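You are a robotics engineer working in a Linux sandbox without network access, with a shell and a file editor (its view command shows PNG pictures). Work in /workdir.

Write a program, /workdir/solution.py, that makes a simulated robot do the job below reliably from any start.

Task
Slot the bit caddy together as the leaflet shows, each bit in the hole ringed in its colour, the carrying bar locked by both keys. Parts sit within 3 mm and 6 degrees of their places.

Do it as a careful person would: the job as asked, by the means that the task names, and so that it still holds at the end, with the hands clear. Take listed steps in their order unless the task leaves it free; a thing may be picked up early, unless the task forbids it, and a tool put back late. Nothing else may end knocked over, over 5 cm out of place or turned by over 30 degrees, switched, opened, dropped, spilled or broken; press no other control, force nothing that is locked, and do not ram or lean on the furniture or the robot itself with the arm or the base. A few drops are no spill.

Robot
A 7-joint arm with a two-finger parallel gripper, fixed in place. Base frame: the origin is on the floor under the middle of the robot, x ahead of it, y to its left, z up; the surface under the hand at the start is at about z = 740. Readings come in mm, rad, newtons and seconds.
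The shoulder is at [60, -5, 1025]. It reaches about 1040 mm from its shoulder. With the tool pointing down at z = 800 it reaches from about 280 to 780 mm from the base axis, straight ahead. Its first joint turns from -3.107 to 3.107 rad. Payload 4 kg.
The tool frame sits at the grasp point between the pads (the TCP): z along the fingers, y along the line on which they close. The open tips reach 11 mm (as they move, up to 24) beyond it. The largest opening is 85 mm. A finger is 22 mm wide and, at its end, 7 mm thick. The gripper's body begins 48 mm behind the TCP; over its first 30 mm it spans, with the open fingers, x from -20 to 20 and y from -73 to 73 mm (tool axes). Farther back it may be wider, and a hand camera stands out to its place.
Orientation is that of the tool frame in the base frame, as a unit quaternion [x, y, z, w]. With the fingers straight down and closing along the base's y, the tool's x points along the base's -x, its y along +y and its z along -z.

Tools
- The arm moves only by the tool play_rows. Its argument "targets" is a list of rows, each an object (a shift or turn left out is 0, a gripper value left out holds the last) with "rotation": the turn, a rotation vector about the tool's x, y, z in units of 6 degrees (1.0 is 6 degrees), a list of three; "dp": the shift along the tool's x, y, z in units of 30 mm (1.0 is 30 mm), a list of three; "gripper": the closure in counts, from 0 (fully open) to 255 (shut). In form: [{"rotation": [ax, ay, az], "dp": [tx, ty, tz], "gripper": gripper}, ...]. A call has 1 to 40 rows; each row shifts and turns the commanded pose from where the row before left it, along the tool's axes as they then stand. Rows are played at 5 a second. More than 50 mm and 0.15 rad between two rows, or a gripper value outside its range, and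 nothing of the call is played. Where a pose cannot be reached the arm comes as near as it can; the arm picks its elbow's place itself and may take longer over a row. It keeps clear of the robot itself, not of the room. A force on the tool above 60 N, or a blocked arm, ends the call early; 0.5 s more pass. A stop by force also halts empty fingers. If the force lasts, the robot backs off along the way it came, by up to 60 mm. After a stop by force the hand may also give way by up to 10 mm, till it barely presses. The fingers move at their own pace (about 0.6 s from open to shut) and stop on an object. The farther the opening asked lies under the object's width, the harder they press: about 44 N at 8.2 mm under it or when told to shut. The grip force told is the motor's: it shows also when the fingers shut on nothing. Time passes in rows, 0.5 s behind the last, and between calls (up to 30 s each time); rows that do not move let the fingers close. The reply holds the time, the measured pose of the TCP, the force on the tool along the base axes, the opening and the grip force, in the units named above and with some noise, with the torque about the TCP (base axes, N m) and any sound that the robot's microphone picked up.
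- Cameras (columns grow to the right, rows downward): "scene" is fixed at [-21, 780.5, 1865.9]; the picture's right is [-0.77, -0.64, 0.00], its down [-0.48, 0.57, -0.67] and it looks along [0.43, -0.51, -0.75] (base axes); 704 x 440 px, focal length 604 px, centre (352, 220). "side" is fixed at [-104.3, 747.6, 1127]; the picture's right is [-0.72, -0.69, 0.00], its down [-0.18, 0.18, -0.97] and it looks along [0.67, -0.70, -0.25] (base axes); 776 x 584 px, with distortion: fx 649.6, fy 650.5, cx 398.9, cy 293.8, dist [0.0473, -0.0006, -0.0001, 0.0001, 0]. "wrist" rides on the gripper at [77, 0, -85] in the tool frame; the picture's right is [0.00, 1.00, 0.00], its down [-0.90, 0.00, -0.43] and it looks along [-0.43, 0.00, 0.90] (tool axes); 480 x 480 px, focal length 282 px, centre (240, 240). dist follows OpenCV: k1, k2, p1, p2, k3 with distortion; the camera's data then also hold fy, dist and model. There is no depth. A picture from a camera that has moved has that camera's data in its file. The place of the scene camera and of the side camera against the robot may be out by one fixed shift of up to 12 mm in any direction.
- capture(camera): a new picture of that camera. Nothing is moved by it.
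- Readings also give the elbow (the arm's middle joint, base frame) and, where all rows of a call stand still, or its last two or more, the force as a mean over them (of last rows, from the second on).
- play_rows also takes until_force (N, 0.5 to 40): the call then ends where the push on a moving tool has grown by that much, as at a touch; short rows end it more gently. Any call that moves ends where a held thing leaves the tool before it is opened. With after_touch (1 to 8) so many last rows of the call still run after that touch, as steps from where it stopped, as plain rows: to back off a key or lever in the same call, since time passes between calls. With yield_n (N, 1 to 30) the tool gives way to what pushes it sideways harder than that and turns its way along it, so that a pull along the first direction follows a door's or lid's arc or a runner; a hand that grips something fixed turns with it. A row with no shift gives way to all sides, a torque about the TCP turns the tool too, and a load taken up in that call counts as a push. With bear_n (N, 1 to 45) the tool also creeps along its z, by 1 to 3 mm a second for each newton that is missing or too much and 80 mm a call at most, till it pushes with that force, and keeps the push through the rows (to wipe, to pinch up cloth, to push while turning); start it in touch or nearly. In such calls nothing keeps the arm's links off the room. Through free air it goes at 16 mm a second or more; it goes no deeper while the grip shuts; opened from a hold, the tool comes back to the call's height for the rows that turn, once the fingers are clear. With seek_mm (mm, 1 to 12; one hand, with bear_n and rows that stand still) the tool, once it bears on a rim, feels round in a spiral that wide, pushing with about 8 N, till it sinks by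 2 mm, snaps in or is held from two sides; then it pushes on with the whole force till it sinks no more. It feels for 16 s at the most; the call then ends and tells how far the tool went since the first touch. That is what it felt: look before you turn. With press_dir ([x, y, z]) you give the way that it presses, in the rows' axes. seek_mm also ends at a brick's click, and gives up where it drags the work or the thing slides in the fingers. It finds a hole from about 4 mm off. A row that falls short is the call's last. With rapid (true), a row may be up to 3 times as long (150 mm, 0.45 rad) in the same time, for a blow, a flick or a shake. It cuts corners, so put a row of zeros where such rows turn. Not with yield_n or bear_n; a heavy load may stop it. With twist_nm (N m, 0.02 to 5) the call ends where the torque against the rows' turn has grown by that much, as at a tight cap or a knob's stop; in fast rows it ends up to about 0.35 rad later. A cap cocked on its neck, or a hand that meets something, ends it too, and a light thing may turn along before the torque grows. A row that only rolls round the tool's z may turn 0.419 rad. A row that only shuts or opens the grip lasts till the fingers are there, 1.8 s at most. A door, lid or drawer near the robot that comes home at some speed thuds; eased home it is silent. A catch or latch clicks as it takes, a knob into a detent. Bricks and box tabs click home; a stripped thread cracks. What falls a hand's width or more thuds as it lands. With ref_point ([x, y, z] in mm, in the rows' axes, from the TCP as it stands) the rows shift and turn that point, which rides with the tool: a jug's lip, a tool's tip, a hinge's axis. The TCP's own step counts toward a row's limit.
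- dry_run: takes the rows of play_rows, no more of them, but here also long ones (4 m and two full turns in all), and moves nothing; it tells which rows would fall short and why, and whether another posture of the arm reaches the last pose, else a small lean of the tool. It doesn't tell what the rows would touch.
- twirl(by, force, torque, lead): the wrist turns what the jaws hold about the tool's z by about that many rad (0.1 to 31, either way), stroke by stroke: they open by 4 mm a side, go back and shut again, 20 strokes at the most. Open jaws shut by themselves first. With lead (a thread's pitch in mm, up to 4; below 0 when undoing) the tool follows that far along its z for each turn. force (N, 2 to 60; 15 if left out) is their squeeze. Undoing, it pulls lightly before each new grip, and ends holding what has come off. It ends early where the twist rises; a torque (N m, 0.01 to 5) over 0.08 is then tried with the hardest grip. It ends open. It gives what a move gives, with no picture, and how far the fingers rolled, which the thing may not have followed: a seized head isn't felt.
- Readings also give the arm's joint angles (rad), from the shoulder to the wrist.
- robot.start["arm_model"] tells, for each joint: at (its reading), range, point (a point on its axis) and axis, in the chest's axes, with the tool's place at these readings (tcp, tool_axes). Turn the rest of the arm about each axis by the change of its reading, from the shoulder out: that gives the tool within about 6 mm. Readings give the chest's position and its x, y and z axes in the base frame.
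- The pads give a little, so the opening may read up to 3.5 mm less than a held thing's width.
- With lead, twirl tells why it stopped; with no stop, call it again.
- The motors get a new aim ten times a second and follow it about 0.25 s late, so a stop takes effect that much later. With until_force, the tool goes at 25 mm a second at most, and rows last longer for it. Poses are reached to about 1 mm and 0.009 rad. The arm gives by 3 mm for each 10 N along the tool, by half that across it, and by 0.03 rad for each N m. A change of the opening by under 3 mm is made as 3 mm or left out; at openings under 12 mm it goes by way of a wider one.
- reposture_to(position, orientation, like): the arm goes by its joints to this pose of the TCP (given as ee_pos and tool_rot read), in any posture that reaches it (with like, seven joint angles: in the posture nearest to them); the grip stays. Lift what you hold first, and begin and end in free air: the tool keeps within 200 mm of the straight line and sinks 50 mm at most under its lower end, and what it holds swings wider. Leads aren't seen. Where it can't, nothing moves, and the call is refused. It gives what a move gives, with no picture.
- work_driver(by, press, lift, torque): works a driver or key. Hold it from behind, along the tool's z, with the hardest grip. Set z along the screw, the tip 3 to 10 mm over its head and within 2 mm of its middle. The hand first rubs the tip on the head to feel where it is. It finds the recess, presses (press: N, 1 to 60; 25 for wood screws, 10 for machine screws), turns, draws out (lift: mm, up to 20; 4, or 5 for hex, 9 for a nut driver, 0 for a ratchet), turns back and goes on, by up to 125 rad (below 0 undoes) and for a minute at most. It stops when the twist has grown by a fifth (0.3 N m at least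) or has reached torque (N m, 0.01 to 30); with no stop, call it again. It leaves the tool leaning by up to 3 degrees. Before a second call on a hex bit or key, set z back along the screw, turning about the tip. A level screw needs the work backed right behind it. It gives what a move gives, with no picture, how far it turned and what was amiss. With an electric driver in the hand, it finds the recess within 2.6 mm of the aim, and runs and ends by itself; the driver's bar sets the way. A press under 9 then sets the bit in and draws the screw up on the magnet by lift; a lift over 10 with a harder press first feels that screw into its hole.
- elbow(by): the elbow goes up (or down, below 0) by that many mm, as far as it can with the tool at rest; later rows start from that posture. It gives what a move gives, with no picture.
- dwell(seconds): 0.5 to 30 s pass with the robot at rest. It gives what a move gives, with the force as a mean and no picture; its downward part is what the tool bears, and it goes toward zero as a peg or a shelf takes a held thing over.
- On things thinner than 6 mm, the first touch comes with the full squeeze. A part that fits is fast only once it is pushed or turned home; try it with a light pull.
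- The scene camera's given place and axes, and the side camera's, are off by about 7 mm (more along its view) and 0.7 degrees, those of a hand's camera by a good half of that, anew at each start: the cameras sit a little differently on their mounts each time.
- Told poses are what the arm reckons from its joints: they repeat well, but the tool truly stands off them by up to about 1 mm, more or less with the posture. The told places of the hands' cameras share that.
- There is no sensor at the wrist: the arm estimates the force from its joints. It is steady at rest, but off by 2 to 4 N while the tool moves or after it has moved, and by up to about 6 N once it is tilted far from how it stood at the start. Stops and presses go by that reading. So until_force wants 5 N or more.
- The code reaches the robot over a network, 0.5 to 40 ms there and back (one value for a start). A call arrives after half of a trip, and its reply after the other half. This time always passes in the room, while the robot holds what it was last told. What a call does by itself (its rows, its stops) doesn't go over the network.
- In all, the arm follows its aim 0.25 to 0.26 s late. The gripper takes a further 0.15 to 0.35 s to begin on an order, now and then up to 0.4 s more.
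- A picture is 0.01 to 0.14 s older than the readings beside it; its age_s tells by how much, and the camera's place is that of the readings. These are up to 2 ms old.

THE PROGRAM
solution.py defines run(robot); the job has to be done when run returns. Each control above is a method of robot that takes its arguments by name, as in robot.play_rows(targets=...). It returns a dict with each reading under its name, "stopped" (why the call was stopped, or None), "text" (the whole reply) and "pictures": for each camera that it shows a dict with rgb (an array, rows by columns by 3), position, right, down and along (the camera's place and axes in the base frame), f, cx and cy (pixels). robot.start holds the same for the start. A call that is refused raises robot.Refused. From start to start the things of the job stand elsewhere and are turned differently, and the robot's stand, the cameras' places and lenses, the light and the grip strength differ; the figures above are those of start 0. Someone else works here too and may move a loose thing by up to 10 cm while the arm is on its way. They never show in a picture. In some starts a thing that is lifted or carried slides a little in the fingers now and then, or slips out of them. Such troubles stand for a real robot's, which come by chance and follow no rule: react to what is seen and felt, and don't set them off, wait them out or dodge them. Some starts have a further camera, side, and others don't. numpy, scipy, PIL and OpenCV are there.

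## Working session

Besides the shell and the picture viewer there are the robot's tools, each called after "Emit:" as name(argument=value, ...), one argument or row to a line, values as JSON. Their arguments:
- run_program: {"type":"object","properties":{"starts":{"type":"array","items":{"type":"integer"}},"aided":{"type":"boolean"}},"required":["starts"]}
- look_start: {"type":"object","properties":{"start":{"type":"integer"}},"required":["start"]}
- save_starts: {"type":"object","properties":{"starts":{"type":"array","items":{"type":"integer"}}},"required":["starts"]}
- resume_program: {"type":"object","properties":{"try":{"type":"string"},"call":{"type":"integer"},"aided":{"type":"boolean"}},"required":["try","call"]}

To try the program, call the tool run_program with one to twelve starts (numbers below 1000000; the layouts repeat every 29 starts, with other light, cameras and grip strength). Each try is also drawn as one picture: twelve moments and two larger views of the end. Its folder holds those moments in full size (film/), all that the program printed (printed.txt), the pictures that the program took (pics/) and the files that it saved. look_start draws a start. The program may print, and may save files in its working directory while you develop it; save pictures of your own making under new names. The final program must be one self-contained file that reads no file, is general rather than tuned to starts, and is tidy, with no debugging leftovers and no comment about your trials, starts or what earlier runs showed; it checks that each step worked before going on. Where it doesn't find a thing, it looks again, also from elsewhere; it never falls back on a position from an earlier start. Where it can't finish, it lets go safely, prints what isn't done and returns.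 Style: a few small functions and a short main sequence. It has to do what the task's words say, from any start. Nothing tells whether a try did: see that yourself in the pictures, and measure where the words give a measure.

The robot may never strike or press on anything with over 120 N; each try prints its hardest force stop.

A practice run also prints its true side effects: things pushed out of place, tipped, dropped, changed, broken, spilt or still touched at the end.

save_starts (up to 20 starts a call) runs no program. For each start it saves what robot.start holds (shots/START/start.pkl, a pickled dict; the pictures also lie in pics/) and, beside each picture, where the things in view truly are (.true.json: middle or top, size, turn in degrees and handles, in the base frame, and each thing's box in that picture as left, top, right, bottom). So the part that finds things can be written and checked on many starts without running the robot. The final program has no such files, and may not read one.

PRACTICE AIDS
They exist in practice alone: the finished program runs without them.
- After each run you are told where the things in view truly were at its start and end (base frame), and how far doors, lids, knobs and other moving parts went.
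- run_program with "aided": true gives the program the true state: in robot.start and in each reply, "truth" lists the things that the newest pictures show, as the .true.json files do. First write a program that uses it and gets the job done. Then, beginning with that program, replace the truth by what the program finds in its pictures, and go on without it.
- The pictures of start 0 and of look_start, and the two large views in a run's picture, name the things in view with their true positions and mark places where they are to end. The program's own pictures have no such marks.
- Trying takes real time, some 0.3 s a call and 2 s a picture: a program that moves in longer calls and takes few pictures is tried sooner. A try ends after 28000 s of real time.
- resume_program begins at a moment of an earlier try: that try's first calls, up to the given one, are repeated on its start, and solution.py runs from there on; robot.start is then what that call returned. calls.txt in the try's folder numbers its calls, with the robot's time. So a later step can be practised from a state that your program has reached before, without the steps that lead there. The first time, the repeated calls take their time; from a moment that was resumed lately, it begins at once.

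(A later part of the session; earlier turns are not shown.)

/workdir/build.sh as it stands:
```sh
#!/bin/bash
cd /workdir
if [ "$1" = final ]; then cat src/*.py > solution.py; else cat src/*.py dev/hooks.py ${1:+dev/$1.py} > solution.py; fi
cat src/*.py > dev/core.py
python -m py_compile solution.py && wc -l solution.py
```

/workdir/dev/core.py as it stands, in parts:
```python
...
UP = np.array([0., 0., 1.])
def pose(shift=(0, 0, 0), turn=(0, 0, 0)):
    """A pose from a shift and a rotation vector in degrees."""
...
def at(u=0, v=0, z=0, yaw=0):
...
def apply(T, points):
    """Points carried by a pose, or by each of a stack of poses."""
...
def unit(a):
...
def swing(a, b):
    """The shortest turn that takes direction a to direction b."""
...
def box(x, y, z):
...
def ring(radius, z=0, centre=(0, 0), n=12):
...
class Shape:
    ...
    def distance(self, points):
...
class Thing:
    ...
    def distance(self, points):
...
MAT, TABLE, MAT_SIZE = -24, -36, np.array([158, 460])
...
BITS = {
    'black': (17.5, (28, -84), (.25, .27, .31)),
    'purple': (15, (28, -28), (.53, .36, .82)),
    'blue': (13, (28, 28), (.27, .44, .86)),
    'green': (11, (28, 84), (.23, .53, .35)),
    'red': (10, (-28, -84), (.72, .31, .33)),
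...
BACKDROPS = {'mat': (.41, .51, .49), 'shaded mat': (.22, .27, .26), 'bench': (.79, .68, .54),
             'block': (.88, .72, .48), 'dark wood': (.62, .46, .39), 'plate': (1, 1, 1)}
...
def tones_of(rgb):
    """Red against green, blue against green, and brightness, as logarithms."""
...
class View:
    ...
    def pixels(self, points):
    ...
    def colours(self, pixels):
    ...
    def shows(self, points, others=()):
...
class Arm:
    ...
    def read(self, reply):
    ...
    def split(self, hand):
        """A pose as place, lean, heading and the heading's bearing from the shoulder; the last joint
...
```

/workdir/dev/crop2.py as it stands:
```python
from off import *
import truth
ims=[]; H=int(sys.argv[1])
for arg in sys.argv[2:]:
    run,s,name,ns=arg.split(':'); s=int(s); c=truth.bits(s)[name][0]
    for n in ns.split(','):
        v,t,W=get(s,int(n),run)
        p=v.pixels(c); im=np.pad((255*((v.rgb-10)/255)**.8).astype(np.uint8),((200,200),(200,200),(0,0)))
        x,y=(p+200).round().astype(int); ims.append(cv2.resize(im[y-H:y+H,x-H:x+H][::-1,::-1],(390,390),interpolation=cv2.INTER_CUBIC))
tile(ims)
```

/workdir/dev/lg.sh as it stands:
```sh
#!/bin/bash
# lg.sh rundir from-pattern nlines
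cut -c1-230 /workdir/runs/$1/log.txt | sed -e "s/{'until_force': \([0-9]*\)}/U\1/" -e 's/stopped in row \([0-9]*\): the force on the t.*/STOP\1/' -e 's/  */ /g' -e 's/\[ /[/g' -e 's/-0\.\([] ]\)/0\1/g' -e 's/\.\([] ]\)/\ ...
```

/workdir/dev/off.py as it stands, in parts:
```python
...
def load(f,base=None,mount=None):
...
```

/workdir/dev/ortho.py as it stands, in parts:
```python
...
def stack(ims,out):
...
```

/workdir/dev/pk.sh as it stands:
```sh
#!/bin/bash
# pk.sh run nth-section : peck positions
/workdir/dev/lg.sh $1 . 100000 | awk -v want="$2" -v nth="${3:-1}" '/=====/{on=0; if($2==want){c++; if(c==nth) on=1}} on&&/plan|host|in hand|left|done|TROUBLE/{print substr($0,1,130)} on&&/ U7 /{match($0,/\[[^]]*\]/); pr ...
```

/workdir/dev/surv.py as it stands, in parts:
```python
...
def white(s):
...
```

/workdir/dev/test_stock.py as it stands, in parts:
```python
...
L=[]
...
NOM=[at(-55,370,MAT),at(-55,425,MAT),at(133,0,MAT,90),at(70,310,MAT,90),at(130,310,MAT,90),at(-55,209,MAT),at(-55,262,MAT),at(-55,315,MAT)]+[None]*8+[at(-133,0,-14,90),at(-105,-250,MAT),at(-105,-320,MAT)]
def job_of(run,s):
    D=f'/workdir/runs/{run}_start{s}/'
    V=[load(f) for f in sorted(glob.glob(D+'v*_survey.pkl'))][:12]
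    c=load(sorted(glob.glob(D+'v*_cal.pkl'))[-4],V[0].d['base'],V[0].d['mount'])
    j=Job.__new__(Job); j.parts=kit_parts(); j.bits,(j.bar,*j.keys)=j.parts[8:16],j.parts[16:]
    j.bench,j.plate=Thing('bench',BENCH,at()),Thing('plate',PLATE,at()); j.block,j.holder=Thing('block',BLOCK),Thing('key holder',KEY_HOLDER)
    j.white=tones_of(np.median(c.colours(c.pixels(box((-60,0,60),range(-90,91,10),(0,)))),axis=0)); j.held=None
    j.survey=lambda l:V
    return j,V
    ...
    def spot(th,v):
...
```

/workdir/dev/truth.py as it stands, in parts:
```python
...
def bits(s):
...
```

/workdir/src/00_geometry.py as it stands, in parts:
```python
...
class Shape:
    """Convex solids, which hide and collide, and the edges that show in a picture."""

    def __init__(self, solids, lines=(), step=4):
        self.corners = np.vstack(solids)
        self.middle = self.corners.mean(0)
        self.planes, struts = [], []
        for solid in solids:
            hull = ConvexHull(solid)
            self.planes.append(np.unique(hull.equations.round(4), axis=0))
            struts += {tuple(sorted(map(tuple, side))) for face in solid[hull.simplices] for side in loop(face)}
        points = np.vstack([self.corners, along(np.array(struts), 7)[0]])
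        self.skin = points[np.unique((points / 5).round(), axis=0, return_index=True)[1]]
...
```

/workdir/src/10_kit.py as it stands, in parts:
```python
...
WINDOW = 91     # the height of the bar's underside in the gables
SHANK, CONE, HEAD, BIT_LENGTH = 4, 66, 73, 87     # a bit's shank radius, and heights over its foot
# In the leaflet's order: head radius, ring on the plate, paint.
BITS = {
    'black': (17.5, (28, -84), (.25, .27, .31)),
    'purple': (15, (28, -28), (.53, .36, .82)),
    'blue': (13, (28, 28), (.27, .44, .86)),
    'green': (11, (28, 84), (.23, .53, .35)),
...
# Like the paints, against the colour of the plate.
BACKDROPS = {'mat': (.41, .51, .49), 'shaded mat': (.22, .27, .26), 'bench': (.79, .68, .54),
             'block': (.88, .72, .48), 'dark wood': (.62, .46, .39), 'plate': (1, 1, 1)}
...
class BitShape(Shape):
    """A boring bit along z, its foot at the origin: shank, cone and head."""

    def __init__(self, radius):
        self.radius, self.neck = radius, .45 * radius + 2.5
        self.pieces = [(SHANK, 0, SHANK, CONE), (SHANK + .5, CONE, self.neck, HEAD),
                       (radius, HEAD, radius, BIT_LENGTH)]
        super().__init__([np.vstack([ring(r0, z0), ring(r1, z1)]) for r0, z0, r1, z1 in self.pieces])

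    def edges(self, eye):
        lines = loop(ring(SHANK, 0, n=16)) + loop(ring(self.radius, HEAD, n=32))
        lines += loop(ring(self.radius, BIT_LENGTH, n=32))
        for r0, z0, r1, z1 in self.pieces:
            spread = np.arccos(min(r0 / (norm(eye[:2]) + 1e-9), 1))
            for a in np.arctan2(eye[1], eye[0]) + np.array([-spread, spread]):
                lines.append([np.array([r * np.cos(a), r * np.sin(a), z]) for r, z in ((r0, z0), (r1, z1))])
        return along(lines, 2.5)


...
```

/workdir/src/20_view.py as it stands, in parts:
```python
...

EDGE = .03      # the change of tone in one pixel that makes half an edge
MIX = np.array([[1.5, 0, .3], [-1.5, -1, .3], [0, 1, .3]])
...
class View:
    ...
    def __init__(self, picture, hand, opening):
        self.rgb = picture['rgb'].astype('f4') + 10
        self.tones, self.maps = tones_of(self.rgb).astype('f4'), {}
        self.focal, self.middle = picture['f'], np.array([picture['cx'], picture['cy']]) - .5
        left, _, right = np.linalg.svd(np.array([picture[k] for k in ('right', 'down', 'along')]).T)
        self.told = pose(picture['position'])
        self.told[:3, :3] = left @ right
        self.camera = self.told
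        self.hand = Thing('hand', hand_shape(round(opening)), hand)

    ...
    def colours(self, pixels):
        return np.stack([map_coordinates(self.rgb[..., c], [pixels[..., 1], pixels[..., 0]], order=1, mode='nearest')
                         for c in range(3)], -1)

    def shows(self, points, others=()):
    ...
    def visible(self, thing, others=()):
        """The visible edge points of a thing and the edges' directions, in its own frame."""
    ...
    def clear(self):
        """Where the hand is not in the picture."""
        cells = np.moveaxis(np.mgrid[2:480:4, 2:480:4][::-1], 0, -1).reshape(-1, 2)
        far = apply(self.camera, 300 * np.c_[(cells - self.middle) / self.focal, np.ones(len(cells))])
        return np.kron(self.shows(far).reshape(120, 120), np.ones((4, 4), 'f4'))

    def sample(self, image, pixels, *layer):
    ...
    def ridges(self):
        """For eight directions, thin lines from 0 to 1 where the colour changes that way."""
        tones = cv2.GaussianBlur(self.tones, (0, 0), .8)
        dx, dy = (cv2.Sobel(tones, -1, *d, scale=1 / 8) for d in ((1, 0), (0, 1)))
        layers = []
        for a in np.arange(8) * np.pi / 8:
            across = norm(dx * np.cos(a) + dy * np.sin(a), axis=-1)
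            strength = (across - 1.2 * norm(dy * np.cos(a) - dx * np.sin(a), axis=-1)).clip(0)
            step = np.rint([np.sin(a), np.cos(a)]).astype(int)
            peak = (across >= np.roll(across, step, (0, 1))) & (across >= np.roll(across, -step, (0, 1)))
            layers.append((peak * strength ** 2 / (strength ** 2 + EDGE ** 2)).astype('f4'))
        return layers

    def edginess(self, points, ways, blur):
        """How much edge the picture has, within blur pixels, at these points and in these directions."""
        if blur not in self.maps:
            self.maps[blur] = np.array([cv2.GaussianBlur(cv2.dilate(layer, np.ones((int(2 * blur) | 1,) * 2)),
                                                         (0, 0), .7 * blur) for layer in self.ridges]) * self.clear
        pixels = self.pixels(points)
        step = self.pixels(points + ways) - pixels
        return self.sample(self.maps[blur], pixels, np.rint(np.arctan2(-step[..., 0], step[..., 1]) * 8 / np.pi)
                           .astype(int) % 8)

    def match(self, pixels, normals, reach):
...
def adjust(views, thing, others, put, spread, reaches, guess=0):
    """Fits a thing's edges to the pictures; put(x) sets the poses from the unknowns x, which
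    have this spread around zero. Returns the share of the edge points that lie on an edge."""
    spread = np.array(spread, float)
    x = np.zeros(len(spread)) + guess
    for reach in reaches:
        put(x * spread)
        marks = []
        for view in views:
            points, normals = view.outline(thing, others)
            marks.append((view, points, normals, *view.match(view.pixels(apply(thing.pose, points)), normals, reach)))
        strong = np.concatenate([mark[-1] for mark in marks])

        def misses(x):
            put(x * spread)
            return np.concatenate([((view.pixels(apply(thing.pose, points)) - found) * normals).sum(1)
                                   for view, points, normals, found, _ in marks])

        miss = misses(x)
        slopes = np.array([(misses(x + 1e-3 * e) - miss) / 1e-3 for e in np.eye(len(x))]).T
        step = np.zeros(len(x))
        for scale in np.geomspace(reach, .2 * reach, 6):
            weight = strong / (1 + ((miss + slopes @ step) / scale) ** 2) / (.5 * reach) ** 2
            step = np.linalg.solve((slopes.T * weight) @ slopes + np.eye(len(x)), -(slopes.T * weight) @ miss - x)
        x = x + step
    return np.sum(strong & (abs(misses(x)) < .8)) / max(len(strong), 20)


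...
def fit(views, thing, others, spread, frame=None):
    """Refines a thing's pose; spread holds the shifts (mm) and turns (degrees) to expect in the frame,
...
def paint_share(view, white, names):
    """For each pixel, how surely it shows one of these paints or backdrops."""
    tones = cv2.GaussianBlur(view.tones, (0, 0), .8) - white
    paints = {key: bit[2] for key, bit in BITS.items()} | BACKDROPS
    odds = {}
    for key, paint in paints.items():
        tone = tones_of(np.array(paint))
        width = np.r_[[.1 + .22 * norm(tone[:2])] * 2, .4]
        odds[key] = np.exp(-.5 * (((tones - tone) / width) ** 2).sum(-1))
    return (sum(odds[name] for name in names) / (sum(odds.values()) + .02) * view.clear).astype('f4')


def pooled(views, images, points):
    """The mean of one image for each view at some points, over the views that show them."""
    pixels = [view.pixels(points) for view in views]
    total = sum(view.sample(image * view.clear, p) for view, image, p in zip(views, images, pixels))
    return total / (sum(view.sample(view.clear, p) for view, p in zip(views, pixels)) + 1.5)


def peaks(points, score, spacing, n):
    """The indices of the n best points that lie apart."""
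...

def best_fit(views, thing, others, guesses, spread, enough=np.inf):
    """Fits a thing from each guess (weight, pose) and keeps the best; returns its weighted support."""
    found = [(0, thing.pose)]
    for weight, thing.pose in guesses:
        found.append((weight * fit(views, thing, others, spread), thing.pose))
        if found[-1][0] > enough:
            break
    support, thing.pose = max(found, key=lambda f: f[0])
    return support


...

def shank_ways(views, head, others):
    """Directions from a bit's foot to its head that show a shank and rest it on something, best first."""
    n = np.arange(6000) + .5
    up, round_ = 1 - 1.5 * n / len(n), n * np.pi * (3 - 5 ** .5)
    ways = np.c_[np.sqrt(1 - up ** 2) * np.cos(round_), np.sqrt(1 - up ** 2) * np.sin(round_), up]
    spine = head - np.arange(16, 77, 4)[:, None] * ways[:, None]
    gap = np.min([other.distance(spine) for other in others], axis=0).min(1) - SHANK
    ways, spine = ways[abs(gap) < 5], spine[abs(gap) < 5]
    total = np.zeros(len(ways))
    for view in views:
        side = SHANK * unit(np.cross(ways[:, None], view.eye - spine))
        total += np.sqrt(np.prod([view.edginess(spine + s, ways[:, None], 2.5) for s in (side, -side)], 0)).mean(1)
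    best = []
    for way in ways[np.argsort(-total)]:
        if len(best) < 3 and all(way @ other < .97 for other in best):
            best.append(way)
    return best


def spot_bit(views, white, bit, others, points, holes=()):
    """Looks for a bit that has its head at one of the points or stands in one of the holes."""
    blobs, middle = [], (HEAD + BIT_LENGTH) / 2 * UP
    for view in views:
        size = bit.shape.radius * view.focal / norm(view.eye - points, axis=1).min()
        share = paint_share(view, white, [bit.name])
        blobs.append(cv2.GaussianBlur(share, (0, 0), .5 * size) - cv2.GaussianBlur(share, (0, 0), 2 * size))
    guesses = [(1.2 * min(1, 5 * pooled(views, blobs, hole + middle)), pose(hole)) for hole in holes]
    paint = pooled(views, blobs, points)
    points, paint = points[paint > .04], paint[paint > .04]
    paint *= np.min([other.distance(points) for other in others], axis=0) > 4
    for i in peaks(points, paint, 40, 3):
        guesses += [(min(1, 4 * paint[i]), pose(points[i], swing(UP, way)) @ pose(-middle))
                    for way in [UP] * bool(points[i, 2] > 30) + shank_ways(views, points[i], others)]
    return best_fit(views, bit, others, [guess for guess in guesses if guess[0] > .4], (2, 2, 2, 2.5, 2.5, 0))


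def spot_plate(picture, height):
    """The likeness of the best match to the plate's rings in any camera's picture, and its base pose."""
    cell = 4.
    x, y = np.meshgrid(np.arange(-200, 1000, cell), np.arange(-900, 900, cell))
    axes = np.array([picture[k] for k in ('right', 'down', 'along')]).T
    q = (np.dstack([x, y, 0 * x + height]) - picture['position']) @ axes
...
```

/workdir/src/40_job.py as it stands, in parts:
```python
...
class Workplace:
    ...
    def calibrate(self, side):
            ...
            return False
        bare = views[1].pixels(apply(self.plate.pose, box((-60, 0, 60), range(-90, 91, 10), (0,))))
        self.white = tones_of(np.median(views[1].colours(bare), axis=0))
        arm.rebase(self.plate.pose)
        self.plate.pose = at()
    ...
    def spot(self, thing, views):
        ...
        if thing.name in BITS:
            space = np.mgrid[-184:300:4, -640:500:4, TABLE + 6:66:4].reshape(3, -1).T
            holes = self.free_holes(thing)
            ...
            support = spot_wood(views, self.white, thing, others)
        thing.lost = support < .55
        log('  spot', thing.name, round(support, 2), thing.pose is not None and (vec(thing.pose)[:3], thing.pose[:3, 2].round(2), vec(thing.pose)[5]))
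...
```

View /tmp/a.png

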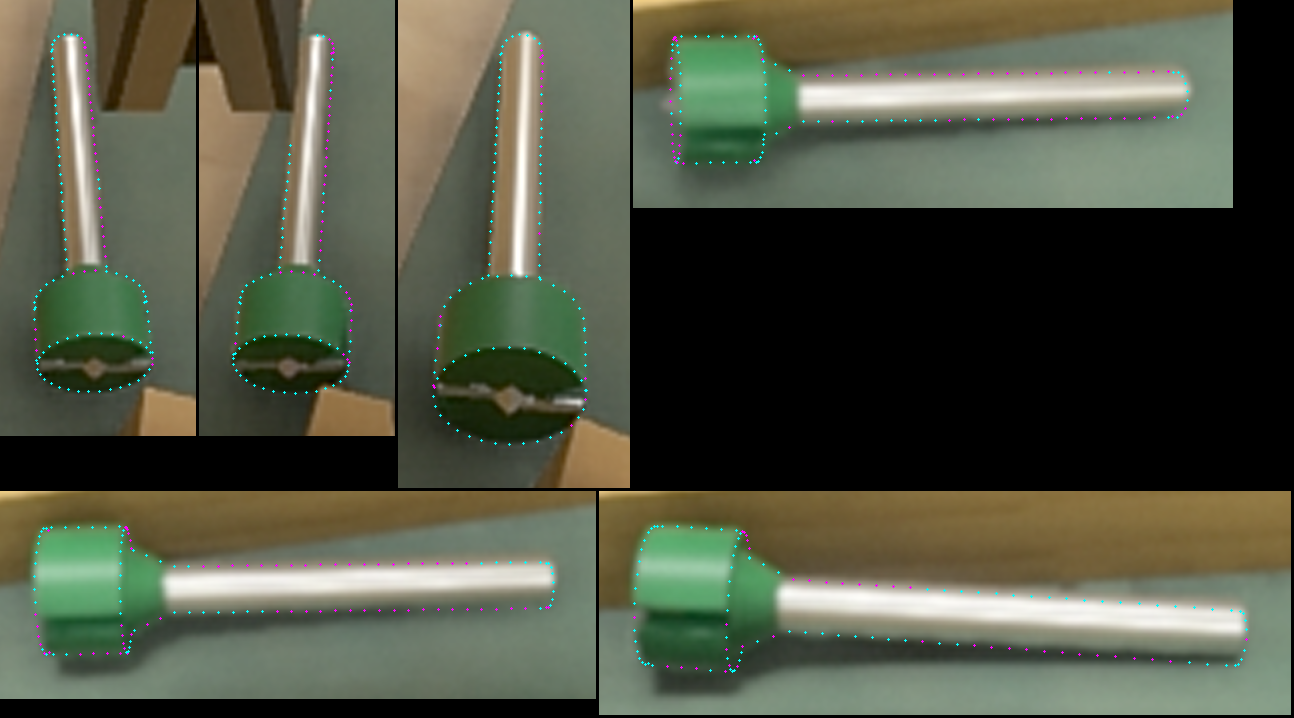

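```bash
cd /workdir; for r in runs/012_start*; do echo -n "${r##*start}: "; grep -E "=====|pecks|left|sits|TROUBLE" $r/log.txt | awk '/=====/{printf " | %s",substr($2,1,3)} /pecks/{printf " p%s",$2} /left/{printf " l%s",$2} /sits/{printf " s%s",$2} /TROUBLE/{printf " T"}'; echo; done; dev/pk.sh 012_start235 blue; echo; grep "T held" runs/012_start235/log.txt | head -8
```

```text
135: 
232: 
234: 
235:  | blu p22 l-0.0 s0.89 | gre T | gre T | gre T
239:  | gre T | gre T | gre T | pur T | pur p2 l0.5 s0.89
242: 
244:  | blu p1 l-0.6 s0.99 | gre p1 l0.3 s0.95
250:  | blu p2 l0.2 s0.97 | gre T | gre T | gre T | gre p1 l-4.1 s0.65 | gab p1 l-0.2 s0.96 | gab p2 l-0.1 s0.88 | ten p1 l0.1 s0.95 | sid p1 l-0.4 s0.93 | sid p1 l-1.3 s0.9 | div p1 l0.1 s0.97 | div p1 l-0.4 s1.0 | div p1 l-0.9 s1.0 | bla p1 l-1.2 s0.92 | pur p1 l-0.8 s0.92 | blu p1 l-0.6 s0.93 | gre T
252: 
253: 
254:  | blu T | blu p1 l-1.0 s0.88 | gre s0.88 | gre p1 l-0.5 s0.8
256:  | pur p1 l-0.3 s0.9 | blu T | blu p1 l0.0 s0.95 | gre T | gre s0.69 | gre p1 l-0.2 s0.95 | gab T
 plan 7.2 w 8 [18.16 0 62.49] [-0.87 0 -0.5 ] src [123 -217 5 -14 -16 -45 -20] dst [-20 -288 39 30 -52 -150 -32] 24
 plan 6.8 w 8 [18.16 0 62.49] [-0.87 0 -0.5 ] src [124 -218 5 -13 -14 -45 -20] dst [-20 -288 39 30 -52 -150 -32] 24
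 host 0.93 [-0.35 0.13 0.1 ]
 in hand 0.85 [0.01 -0.12 -0.86 -0.11 -4.18 -0.04] None
[-20 -288.1 63.4] host 0.94 [-0.53 0.22 0.39]
 in hand 0.87 [-0.02 0.13 0.12 0.08 -1.52 0.04] 0.4643651914133855
[-19.5 -287.1 63.8][-19.6 -287.3 64 ][-19.8 -287.8 64 ][-20.4 -287.3 64 ] host 0.9 [-0.73 0.43 0.36]
 in hand 0.98 [1.04 0.14 0.79 -0.12 2.73 0.05] 0.4294377639775284
[-21.5 -288.2 63.1][-21.4 -288.3 62.9][-21.1 -288 63.3][-21.8 -287.6 63.2][-20.9 -287.1 63.2][-22.2 -288 63.1][-21.7 -287 63.2] host 0.9 [-0.72 0.35 0.3 ]
 in hand 0.96 [-0.14 0.09 0.11 -0.01 3.23 0.03] 0.37049720508548134
[-21.8 -289 62 ][-22 -287.8 62 ][-21 -288.7 62.1][-22.4 -289 62.2][-22.1 -288 61.9][-20.9 -287.7 62.3][-21.2 -289.3 62 ][-21.9 -288.7 61.9] host 0.89 [-0.78 0.36 0.2 ]
 in hand 0.92 [0.11 -0.06 0.51 0.08 1.67 -0.03] 0.27661444854191686
[-22.4 -289 61.7][-20.7 -288 51.5] left -0.0

   T held blue boring bit [ 7.7  0.  24.3] 82
   T held blue boring bit [ 7.1 -0.9 24. ] 2
   T held blue boring bit [ 6.7  0.3 24.6] 2
   T held blue boring bit [ 7.4 -0.3 24.1] 6
   T held blue boring bit [ 7.  -0.2 24.8] 6
   T held blue boring bit [ 7.  -0.2 24.8] 6
   T held blue boring bit [ 7.  -0.5 24.5] 8
   T held blue boring bit [ 7.4  0.2 24.2] 8
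```

```bash
cd /workdir/dev; cat > colstat.py <<'EOF'
from test_stock import *
R={n:[] for n in BITS}
for run,ss in (('012',(254,239,256,242,250,253,135,232,235,244)),('011',(71,61,94,104,137,168,170,198,205,218))):
  for s in ss:
    j,V=job_of(run,s); B=truth.bits(s)
    for n,(c,yaw,tilt) in B.items():
        if tilt>3: continue
        h=c+43.5*UP; P=np.vstack([ring(BITS[n][0]*.6,h[2],h[:2]),ring(BITS[n][0]*.3,h[2],h[:2])])
        t=[np.median(v.colours(v.pixels(P)),0) for v in V if v.shows(P).all()]
        if t: R[n].append(np.r_[s,np.median(tones_of(np.array(t))-j.white,0),np.std(tones_of(np.array(t)),0)])
for n in R:
    a=np.array(R[n]); print(n,len(a),'model',tones_of(np.array(BITS[n][2])).round(2),'mean',a[:,1:4].mean(0).round(2),'min',a[:,1:4].min(0).round(2),'max',a[:,1:4].max(0).round(2),'viewsd',a[:,4:].mean(0).round(2))
    if n in('black','white'): print('   ',[(int(r[0]),*map(float,r[1:4].round(2))) for r in a])
for k,p in BACKDROPS.items(): print(k,tones_of(np.array(p)).round(2))
EOF
python colstat.py
```

```text
black 10 model [-0.12  0.14 -1.16] mean [-0.05  0.09 -0.96] min [-0.32 -0.05 -1.2 ] max [0.13 0.15 0.08] viewsd [0.06 0.04 0.2 ]
    [(256, 0.02, 0.1, -1.2), (242, 0.13, -0.01, -1.18), (250, -0.09, 0.15, -1.01), (253, -0.01, 0.1, -1.09), (232, -0.04, 0.11, -1.18), (137, -0.05, 0.13, -1.1), (168, -0.04, 0.14, -0.96), (198, -0.07, 0.13, -0.99), (205, -0.32, -0.05, 0.08), (218, -0.04, 0.13, -0.98)]
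purple 6 model [ 0.58  0.82 -0.56] mean [ 0.4   0.66 -0.46] min [ 0.31  0.54 -0.56] max [ 0.52  0.72 -0.33] viewsd [0.05 0.04 0.06]
blue 4 model [-0.73  0.67 -0.68] mean [-0.54  0.5  -0.38] min [-0.68  0.16 -0.66] max [-0.34  0.66  0.34] viewsd [0.01 0.01 0.02]Traceback (most recent call last):
  File "/workdir/dev/colstat.py", line 12, in <module>
    a=np.array(R[n]); print(n,len(a),'model',tones_of(np.array(BITS[n][2])).round(2),'mean',a[:,1:4].mean(0).round(2),'min',a[:,1:4].min(0).round(2),'max',a[:,1:4].max(0).round(2),'viewsd',a[:,4:].mean(0).round(2))
                                                                                            ~^^^^^^^
IndexError: too many indices for array: array is 1-dimensional, but 2 were indexed
```

```bash
cd /workdir/dev; sed -i 's/^for n in R:/for n in [n for n in R if R[n]]:/' colstat.py; python colstat.py | tail -n +5; rm -f /tmp/a.png; python crops.py 242:white 253:white 232:black 242:blue 253:blue
```

```text
red 19 model [ 1.26  0.06 -0.78] mean [ 1.    0.1  -0.52] min [-0.79 -0.06 -0.78] max [1.32 0.69 0.11] viewsd [0.   0.   0.01]
orange 19 model [ 0.85 -0.51 -0.52] mean [ 0.78 -0.55 -0.56] min [-0.04 -0.74 -0.7 ] max [ 0.94 -0.16  0.21] viewsd [0.03 0.06 0.05]
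yellow 20 model [ 0.21 -0.89 -0.42] mean [ 0.15 -0.69 -0.31] min [ 0.03 -0.83 -0.46] max [ 0.26 -0.34  0.2 ] viewsd [0.02 0.05 0.04]
white 20 model [-0.08  0.09 -0.05] mean [-0.09  0.11 -0.04] min [-0.54 -0.   -0.11] max [0.06 0.15 0.05] viewsd [0.02 0.02 0.08]
    [(254, -0.06, 0.1, -0.05), (239, -0.06, 0.12, -0.07), (256, -0.06, 0.11, -0.11), (242, 0.06, -0.0, -0.11), (250, -0.09, 0.1, -0.08), (253, -0.06, 0.1, -0.08), (135, -0.09, 0.12, 0.02), (232, -0.08, 0.1, -0.09), (235, -0.06, 0.11, -0.05), (244, -0.04, 0.12, -0.04), (71, -0.08, 0.1, -0.01), (61, -0.0, 0.12, -0.05), (94, -0.1, 0.12, 0.02), (104, -0.07, 0.12, -0.06), (137, -0.09, 0.12, -0.06), (168, -0.09, 0.13, 0.05), (170, -0.04, 0.12, 0.01), (198, -0.1, 0.11, 0.04), (205, -0.54, 0.08, -0.02), (218, -0.09, 0.15, 0.05)]
mat [-0.33 -0.04 -0.68]
shaded mat [-0.31 -0.04 -1.25]
bench [ 0.22 -0.23 -0.37]
block [ 0.3  -0.41 -0.36]
dark wood [ 0.45 -0.17 -0.66]
plate [0. 0. 0.]
```

View /tmp/a.png

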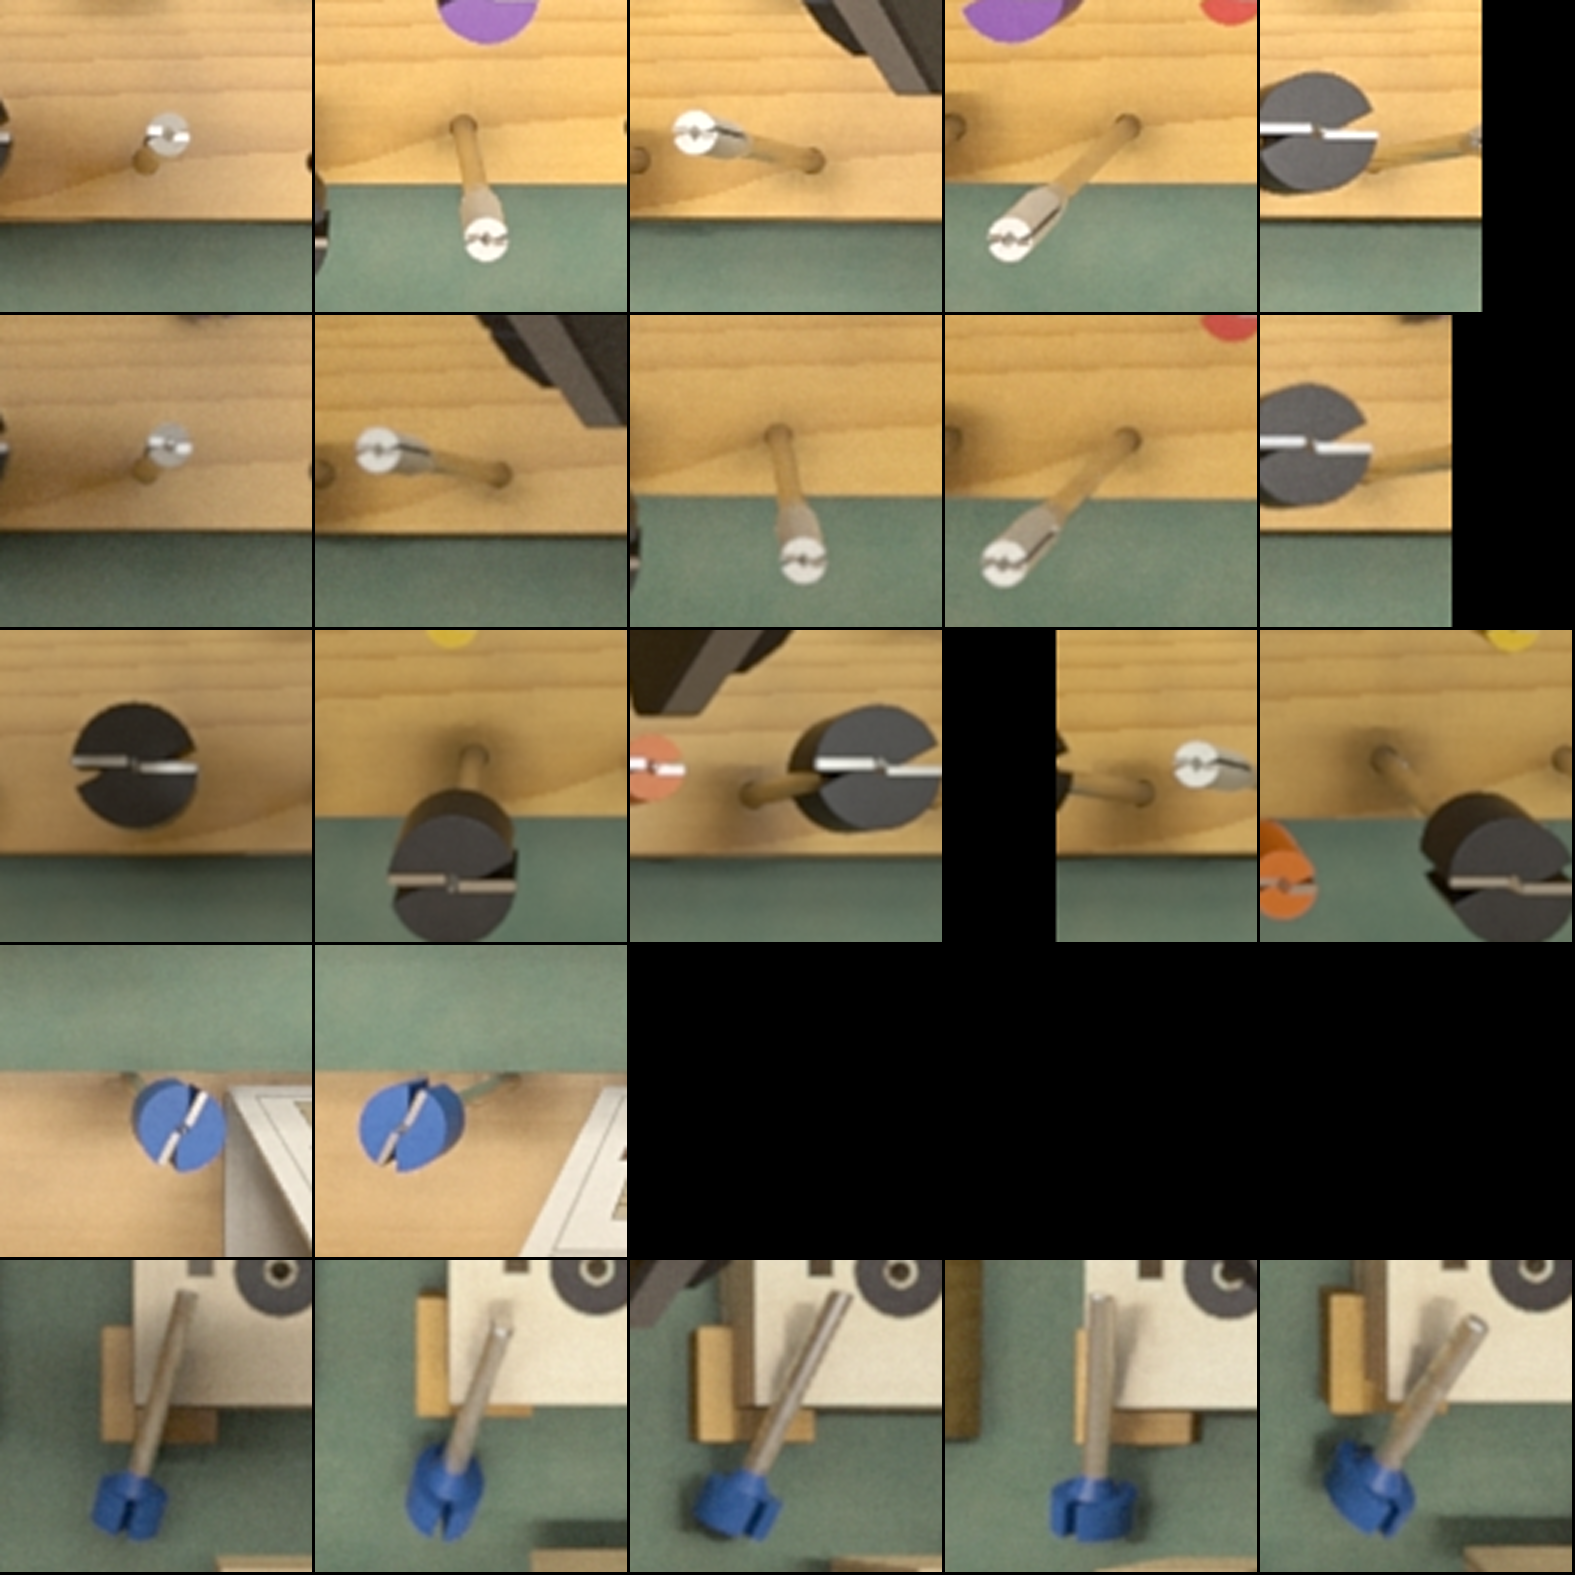

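```bash
cd /workdir/dev; cat > colstat2.py <<'EOF'
from test_stock import *
for run,ss in (('012',(242,254,239,253)),('011',(205,104))):
  for s in ss:
    j,V=job_of(run,s); D=f'/workdir/runs/{run}_start{s}/'
    C=[load(f,V[0].d['base'],V[0].d['mount']) for f in sorted(glob.glob(D+'v*_cal.pkl'))[-5:]]
    mat=box(range(-150,151,10),range(-450,451,10),(MAT,)); pl=box((-60,0,60),range(-90,91,10),(0,))
    def tone(v,P):
        P=P[v.shows(P)]
        if len(P)<15: return None
        t=tones_of(v.colours(v.pixels(P)))
        if P[0,2]<0: t=t[t[:,0]-j.white[0]<0]
        return np.median(t,0)-j.white if len(t)>10 else None
    for nm,P in(('mat',mat),('plate',pl)):
        print(s,nm,j.white.round(2) if nm=='mat' else '',' '.join('-' if t is None else '%.2f,%.2f,%.1f'%tuple(t) for t in [tone(v,P) for v in C[:3]+V[::2]]))
EOF
python colstat2.py
```

```text
242 mat [-0.   -0.07  5.  ] -0.18,-0.13,-0.8 -0.18,-0.13,-0.6 -0.18,-0.13,-0.6 -0.17,-0.13,-0.9 -0.16,-0.13,-0.8 -0.18,-0.13,-0.7 -0.18,-0.13,-0.7 -0.18,-0.12,-0.6 -0.18,-0.13,-0.7
242 plate  0.15,-0.13,-0.1 0.00,0.00,0.0 0.00,0.05,0.0 - 0.00,-0.01,-0.0 0.00,-0.03,-0.0 0.03,-0.09,-0.0 - -
254 mat [ 0.07 -0.21  4.72] -0.32,-0.01,-0.8 -0.32,-0.00,-0.7 -0.32,-0.00,-0.5 -0.31,-0.02,-0.9 -0.31,-0.01,-0.8 -0.32,-0.00,-0.7 -0.32,-0.00,-0.6 -0.33,-0.00,-0.6 -0.32,-0.01,-0.6
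254 plate  0.02,-0.01,-0.1 -0.01,0.01,0.0 -0.01,0.01,0.2 - - -0.01,0.01,0.1 0.00,0.01,0.1 - -
239 mat [ 0.1  -0.18  4.92] -0.30,-0.01,-0.8 -0.30,0.01,-0.6 -0.29,0.01,-0.7 -0.29,-0.01,-0.9 -0.28,0.00,-0.9 -0.29,0.01,-0.6 -0.29,0.00,-0.7 -0.31,0.01,-0.5 -0.30,-0.00,-0.6
239 plate  0.03,-0.00,-0.1 -0.02,0.03,0.0 -0.02,0.04,0.0 - - -0.04,0.03,0.0 0.01,0.02,-0.0 - -
253 mat [ 0.12 -0.19  4.8 ] -0.30,-0.02,-0.8 -0.29,-0.00,-0.6 -0.29,-0.00,-0.7 -0.28,-0.02,-0.9 -0.29,-0.01,-0.9 -0.28,-0.00,-0.7 -0.30,-0.01,-0.7 -0.30,-0.01,-0.6 -0.30,-0.01,-0.6
253 plate  0.03,-0.01,-0.2 -0.01,0.02,0.0 -0.03,0.03,-0.0 - - -0.03,0.02,-0.0 0.00,0.01,-0.1 - -
205 mat [ 0.43 -0.33  4.17] -0.26,0.08,0.1 -0.33,0.07,-0.0 -0.32,0.08,0.0 -0.19,-0.12,0.1 -0.29,0.07,0.1 -0.33,0.08,-0.0 -0.31,0.07,-0.1
205 plate  -0.24,0.08,0.5 -0.25,0.08,0.2 -0.28,0.10,0.3 - -0.28,0.10,0.6 -0.25,0.08,0.4 -0.29,0.09,0.6
104 mat [ 0.15 -0.21  4.76] -0.33,-0.00,-0.8 -0.32,0.00,-0.6 -0.31,0.00,-0.6 -0.33,0.00,-0.7 -0.33,0.00,-0.7 -0.33,0.00,-0.6 -0.30,-0.00,-0.8
104 plate  0.01,0.00,-0.2 -0.01,0.01,0.0 -0.03,0.02,0.1 - -0.03,0.02,0.0 -0.01,0.02,-0.0 -0.02,0.01,-0.0
```

```bash
cd /workdir; python - <<'EOF'
import re
def sub(f,a,b,n=1):
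    s=open(f).read(); assert s.count(a)>=1,(f,a); open(f,'w').write(s.replace(a,b) if n==0 else s.replace(a,b,n))
f='src/10_kit.py'
sub(f,"(.25, .27, .31)","(.26, .27, .30)"); sub(f,"(.53, .36, .82)","(.54, .38, .81)"); sub(f,"(.27, .44, .86)","(.28, .45, .85)")
sub(f,"'mat': (.41, .51, .49), 'shaded mat': (.22, .27, .26)","'mat': (.415, .51, .51), 'shaded mat': (.22, .27, .27)")
f='src/20_view.py'
sub(f,"""        self.rgb = picture['rgb'].astype('f4') + 10
        self.tones, self.maps = tones_of(self.rgb).astype('f4'), {}
""","""        self.rgb, self.maps = picture['rgb'], {}
""")
sub(f,"""        return np.stack([map_coordinates(self.rgb[..., c], [pixels[..., 1], pixels[..., 0]], order=1, mode='nearest')
                         for c in range(3)], -1)
""","""        return np.stack([map_coordinates(self.rgb[..., c], [pixels[..., 1], pixels[..., 0]], float, 1, 'nearest')
                         for c in range(3)], -1) + VEIL

    def tones(self):
        return cv2.GaussianBlur(tones_of(self.rgb + VEIL).astype('f4'), (0, 0), .8)
""")
sub(f,"EDGE = .03 ","VEIL = 10.      # added to all colours, to calm the grain in the dark\nEDGE = .03 ")
sub(f,"np.ones((4, 4), 'f4'))","np.ones((4, 4), 'u1'))")
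sub(f,"""thin lines from 0 to 1 where the colour changes that way.\"\"\"
        tones = cv2.GaussianBlur(self.tones, (0, 0), .8)
""","""thin lines from 0 to 255 where the colour changes that way.\"\"\"
        tones = self.tones()
""")
sub(f,"layers.append((peak * strength ** 2 / (strength ** 2 + EDGE ** 2)).astype('f4'))","layers.append((255 * peak * strength ** 2 / (strength ** 2 + EDGE ** 2)).astype('u1'))")
sub(f,"""        return self.sample(self.maps[blur], pixels, np.rint(np.arctan2(-step[..., 0], step[..., 1]) * 8 / np.pi)
                           .astype(int) % 8)
""","""        layers = np.rint(np.arctan2(-step[..., 0], step[..., 1]) * 8 / np.pi).astype(int) % 8
        return self.sample(self.maps[blur], pixels, layers) / 255
""")
sub(f,"tones = cv2.GaussianBlur(view.tones, (0, 0), .8) - white","tones = view.tones() - white.astype('f4')")
sub(f,"odds[key] = np.exp(-.5 * (((tones - tone) / width) ** 2).sum(-1))","odds[key] = np.exp(-.5 * (tones - tone.astype('f4')) ** 2 @ (width ** -2).astype('f4'))")
sub(f,"""over the views that show them.\"\"\"
    pixels = [view.pixels(points) for view in views]
    total = sum(view.sample(image * view.clear, p) for view, image, p in zip(views, images, pixels))
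    return total / (sum(view.sample(view.clear, p) for view, p in zip(views, pixels)) + 1.5)
""","""if two or more views show them.\"\"\"
    total = number = 0
    for view, image in zip(views, images):
        pixels = view.pixels(points)
        total, number = total + view.sample(image * view.clear, pixels), number + view.sample(view.clear, pixels)
    return total / (number + 1.) * (number > 1)
""")
s=open(f).read()
a=s.index("def shank_ways"); b=s.index("def spot_plate")
s=s[:a]+'''def shank_ways(views, head, others):
    """Directions from a bit's foot to its head that show a shank, at rest or on end, best first."""
    n = np.arange(8000) + .5
    up, around = 1 - 2 * n / len(n), n * np.pi * (3 - 5 ** .5)
    ways = np.c_[np.sqrt(1 - up ** 2) * np.cos(around), np.sqrt(1 - up ** 2) * np.sin(around), up]
    spine = head - np.arange(16, 77, 4)[:, None] * ways[:, None]
    gap = np.min([other.distance(spine) for other in others], axis=0).min(1) - SHANK
    rests = (gap > -4.5) & ((gap < 5) | (up < -.995))
    ways, spine = ways[rests], spine[rests]
    total = np.zeros(len(ways))
    for view in views:
        side = SHANK * unit(np.cross(ways[:, None], view.eye - spine))
        total += np.sqrt(np.prod([view.edginess(spine + s, ways[:, None], 2.5) for s in (side, -side)], 0)).mean(1)
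    best = []
    for way in ways[np.argsort(-total)]:
        if len(best) < 3 and all(way @ other < .97 for other in best):
            best.append(way)
    return best


def spot_bit(views, white, bit, others, points, holes=()):
    """Looks for a bit that has its head at one of the points or stands in one of the holes."""
    shares, blobs = [], []
    for view in views:
        size = bit.shape.radius * view.focal / norm(view.eye - points, axis=1).min()
        share = paint_share(view, white, [bit.name])
        shares.append(cv2.GaussianBlur(share, (0, 0), .4 * size))
        blobs.append(shares[-1] - cv2.GaussianBlur(share, (0, 0), 2 * size))

    def credit():
        """How far the head's colour, the share in plain sight and the room around the shank bear a fit out."""
        paint = min(1, pooled(views, shares, apply(bit.pose, CROWN * UP)) / .3) ** .5
        if any(norm(bit.pose[:3, 3] - hole) < 5 for hole in holes) and bit.pose[2, 2] > .97:
            return 1.2 * paint
        shown, whole = (sum(len(view.visible(bit, hiding)[0]) for view in views) for hiding in (others, ()))
        gap = min(other.distance(apply(bit.pose, np.outer(range(6, 81, 4), UP))).min() for other in others)
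        return paint * (.4 + .6 * shown / (whole + 1)) * np.clip(1 + gap / 8, 0, 1)

    guesses = [pose(hole) for hole in holes if pooled(views, blobs, hole + CROWN * UP) > .02]
    paint = pooled(views, blobs, points)
    points, paint = points[paint > .04], paint[paint > .04]
    paint *= np.min([other.distance(points) for other in others], axis=0) > .6 * bit.shape.radius
    for i in peaks(points, paint, 40, 3):
        guesses += [pose(points[i], swing(UP, way)) @ pose(-CROWN * UP)
                    for way in [UP] * bool(points[i, 2] > 30) + shank_ways(views, points[i], others)]
    return best_fit(views, bit, others, [(1, guess) for guess in guesses], (2, 2, 2, 2.5, 2.5, 0), .9, credit)


'''+s[b:]
open(f,'w').write(s)
sub(f,'''def best_fit(views, thing, others, guesses, spread, enough=np.inf):''','''def best_fit(views, thing, others, guesses, spread, enough=np.inf, credit=lambda: 1):''')
sub(f,"weight * fit(views, thing, others, spread), thing.pose","weight * fit(views, thing, others, spread) * credit(), thing.pose")
sub('src/10_kit.py',"SHANK, CONE, HEAD, BIT_LENGTH = 4, 66, 73, 87     # a bit's shank radius, and heights over its foot","SHANK = 4       # the radius of a bit's shank\nCONE, HEAD, CROWN, BIT_LENGTH = 66, 73, 80, 87      # heights over its foot; the crown is the head's middle")
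f='src/40_job.py'
sub(f,"""        bare = views[1].pixels(apply(self.plate.pose, box((-60, 0, 60), range(-90, 91, 10), (0,))))
        self.white = tones_of(np.median(views[1].colours(bare), axis=0))
""","""        mat = views[1].pixels(apply(self.plate.pose, box((-110, -100, 100, 110), range(-100, 101, 10), (MAT,))))
        self.white = tones_of(np.median(views[1].colours(mat), axis=0) / BACKDROPS['mat'])
""")
sub(f,"TABLE + 6:66:4]","TABLE + 6:86:4]")
sub(f,"thing.lost = support < .55","thing.lost = support < (.4 if thing in self.bits else .5)")
sub('dev/test_stock.py',"j.white=tones_of(np.median(c.colours(c.pixels(box((-60,0,60),range(-90,91,10),(0,)))),axis=0))","j.white=tones_of(np.median(c.colours(c.pixels(box((-110, -100, 100, 110), range(-100, 101, 10), (MAT,)))),axis=0)/BACKDROPS['mat'])")
for g in ('dev/off.py','dev/crops.py','dev/crop2.py'): sub(g,"(v.rgb-10)","v.rgb")
EOF
./build.sh t3; cd dev; cat > test_bits.py <<'EOF'
from test_stock import *
for s in map(int,sys.argv[2:]):
    j,V=job_of(sys.argv[1],s); j.block.pose=at(30,-310,MAT); j.holder.pose=at(-105,-285,MAT); B=truth.bits(s); t=time.time(); out=[]
    for p,T in zip(j.parts,NOM):
        if T is not None: p.pose,p.lost=T,False
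    for p in j.bits:
        j.spot(p,V); sup=float(L[-1].split('(')[0].split('False')[0].split()[-1])
        e=99 if p.lost else norm(apply(p.pose,43.5*UP)-B[p.name][0])
        out.append(f"{p.name[:3]}{'' if p.lost or p.stands else '*'} {sup:.2f}/{e:.0f}"+('!!' if e>4 else ''))
    import resource
    print(s,f'{time.time()-t:.0f}s',resource.getrusage(0).ru_maxrss//1024,' '.join(out),flush=True)
EOF
(OMP_NUM_THREADS=1 python test_bits.py 012 254 239 256 242 250 & OMP_NUM_THREADS=1 python test_bits.py 012 253 135 232 235 244; wait)
```

```text
1354 solution.py
254 40s 313 bla* 0.43/4 pur 0.90/0 blu* 0.63/1 gre* 0.54/1 red 0.97/0 ora 0.99/0 yel 0.99/0 whi 0.97/0
253 52s 305 bla 0.74/0 pur* 0.60/4!! blu* 0.67/0 gre* 0.69/2 red 0.97/0 ora 0.85/0 yel 0.96/0 whi 0.95/0
239 41s 313 bla* 0.63/1 pur* 0.61/1 blu 1.01/1 gre* 0.64/1 red 0.96/1 ora 1.00/1 yel 1.02/1 whi 0.90/1
135 41s 310 bla* 0.69/2 pur* 0.75/1 blu* 0.71/2 gre* 0.83/2 red 1.06/0 ora 1.00/3 yel 1.11/0 whi 1.01/0
256 37s 315 bla 1.06/0 pur* 0.78/1 blu* 0.86/1 gre* 0.74/1 red 1.11/0 ora 1.10/0 yel 1.14/0 whi 1.14/0
232 36s 316 bla 0.84/0 pur 0.93/0 blu* 0.69/2 gre* 0.66/1 red 0.96/0 ora 0.94/0 yel 0.92/0 whi 1.00/0
242 31s 320 bla 1.02/0 pur 1.06/0 blu 0.71/1 gre* 0.67/2 red 1.09/0 ora 1.06/0 yel 1.10/0 whi 1.07/0
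235 44s 316 bla* 0.48/2 pur* 0.52/1 blu* 0.70/1 gre* 0.57/2 red 1.00/1 ora 1.05/1 yel 1.05/1 whi 1.03/1
250 41s 320 bla 0.80/3 pur 1.05/0 blu* 0.72/2 gre* 0.68/2 red 1.12/0 ora 1.07/0 yel 1.10/0 whi 1.09/0
244 41s 317 bla* 0.85/1 pur 1.11/1 blu* 0.83/1 gre* 0.76/2 red 1.13/1 ora 1.12/1 yel 1.12/1 whi 1.10/1
```

```bash
cd /workdir; python - <<'EOF'
def sub(f,a,b):
    s=open(f).read(); assert s.count(a)>=1,(f,a); open(f,'w').write(s.replace(a,b,1))
f='src/20_view.py'
sub(f,"norm(view.eye - points, axis=1).min()","norm(view.eye - points[::37], axis=1).min()")
sub(f,"    paint = pooled(views, blobs, points)\n","    paint = np.concatenate([pooled(views, blobs, some) for some in np.array_split(points, 30)])\n")
sub(f,"(abs(misses(x)) < .8))","(abs(misses(x)) < thing.shape.slack))")
sub('src/00_geometry.py','''show in a picture."""

    def __init__(self, solids''','''show in a picture."""
    slack = .8      # how many pixels an edge may be off

    def __init__(self, solids''')
sub('src/10_kit.py','''shank, cone and head."""
''','''shank, cone and head."""
    slack = 1.2     # its shine blurs the shank's edges
''')
EOF
./build.sh t3; cd dev; cat > test_bits2.py <<'EOF'
from test_stock import *
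for s in map(int,sys.argv[2:]):
    j,V=job_of(sys.argv[1],s); j.block.pose=at(30,-310,MAT); j.holder.pose=at(-105,-285,MAT); B=truth.bits(s); t=time.time(); out=[]
    for p,T in zip(j.parts,NOM):
        if T is not None: p.pose,p.lost=T,False
    for p in j.bits[:4]:
        c=B[p.name][0]
        def bf(views,thing,others,guesses,spread,enough,credit):
            R=[]
            for w,thing.pose in guesses:
                r=[]
                BitShape.slack=.8; a=fit(views,thing,others,spread); cr=credit()
                BitShape.slack=1.2; b=fit(views,thing,others,np.zeros(6))
                R.append((a*cr,b*cr,norm(apply(thing.pose,43.5*UP)-c),thing.pose))
            R0=np.array([r[:3] for r in R]); f=lambda m,k: R0[m,k].max(initial=0)
            T=R0[:,2]<5; N=(R0[:,2]>12)&(R0[:,2]<90); F=R0[:,2]>90
            out.append(f"{p.name[:3]} "+' '.join(f"{f(T,k):.2f}/{f(N,k):.2f}/{f(F,k):.2f}" for k in (0,1)))
            b=max(R,key=lambda r:r[1]); thing.pose=b[3]; return b[1]
        core.best_fit=bf; j.spot(p,V)
    import resource
    print(s,resource.getrusage(0).ru_maxrss//1024,' | '.join(out),flush=True)
EOF
(OMP_NUM_THREADS=1 python test_bits2.py 012 254 239 256 242 250 & OMP_NUM_THREADS=1 python test_bits2.py 012 253 135 232 235 244; wait)
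```

```text
1356 solution.py
254 274 bla 0.43/0.00/0.22 0.60/0.00/0.32 | pur 0.90/0.47/0.22 1.12/0.67/0.29 | blu 0.63/0.18/0.30 0.78/0.27/0.43 | gre 0.54/0.53/0.42 0.74/0.77/0.58
253 272 bla 0.74/0.52/0.37 1.05/0.74/0.52 | pur 0.60/0.50/0.30 0.82/0.74/0.44 | blu 0.67/0.41/0.30 0.87/0.62/0.40 | gre 0.69/0.50/0.32 0.85/0.72/0.48
239 274 bla 0.63/0.00/0.30 0.79/0.00/0.40 | pur 0.61/0.46/0.27 0.80/0.65/0.40 | blu 1.01/0.42/0.37 1.14/0.59/0.50 | gre 0.64/0.55/0.33 0.80/0.76/0.45
135 276 bla 0.69/0.54/0.44 0.82/0.75/0.61 | pur 0.75/0.54/0.26 0.90/0.77/0.36 | blu 0.71/0.52/0.48 0.86/0.74/0.65 | gre 0.83/0.52/0.26 0.96/0.72/0.38
256 276 bla 1.07/0.62/0.36 1.16/0.82/0.50 | pur 0.78/0.54/0.26 0.90/0.72/0.37 | blu 0.86/0.47/0.25 0.94/0.67/0.37 | gre 0.74/0.58/0.35 0.79/0.76/0.44
232 276 bla 0.84/0.46/0.29 1.04/0.66/0.42 | pur 0.94/0.44/0.27 1.12/0.59/0.36 | blu 0.69/0.41/0.25 0.84/0.61/0.36 | gre 0.66/0.50/0.25 0.83/0.66/0.38
242 276 bla 1.02/0.56/0.28 1.13/0.77/0.40 | pur 1.07/0.48/0.26 1.13/0.70/0.38 | blu 0.71/0.49/0.31 0.80/0.68/0.43 | gre 0.67/0.62/0.28 0.81/0.78/0.39
235 276 bla 0.48/0.32/0.18 0.63/0.48/0.27 | pur 0.52/0.38/0.24 0.76/0.57/0.35 | blu 0.70/0.29/0.22 0.84/0.39/0.32 | gre 0.57/0.43/0.23 0.69/0.61/0.34
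244 279 bla 0.85/0.56/0.29 0.93/0.75/0.39 | pur 1.11/0.55/0.25 1.19/0.74/0.33 | blu 0.83/0.51/0.30 0.94/0.66/0.41 | gre 0.76/0.53/0.50 0.90/0.77/0.65
250 277 bla 0.80/0.57/0.37 0.89/0.72/0.51 | pur 1.05/0.47/0.30 1.17/0.67/0.42 | blu 0.72/0.36/0.31 0.84/0.49/0.48 | gre 0.68/0.61/0.29 0.88/0.80/0.39
```

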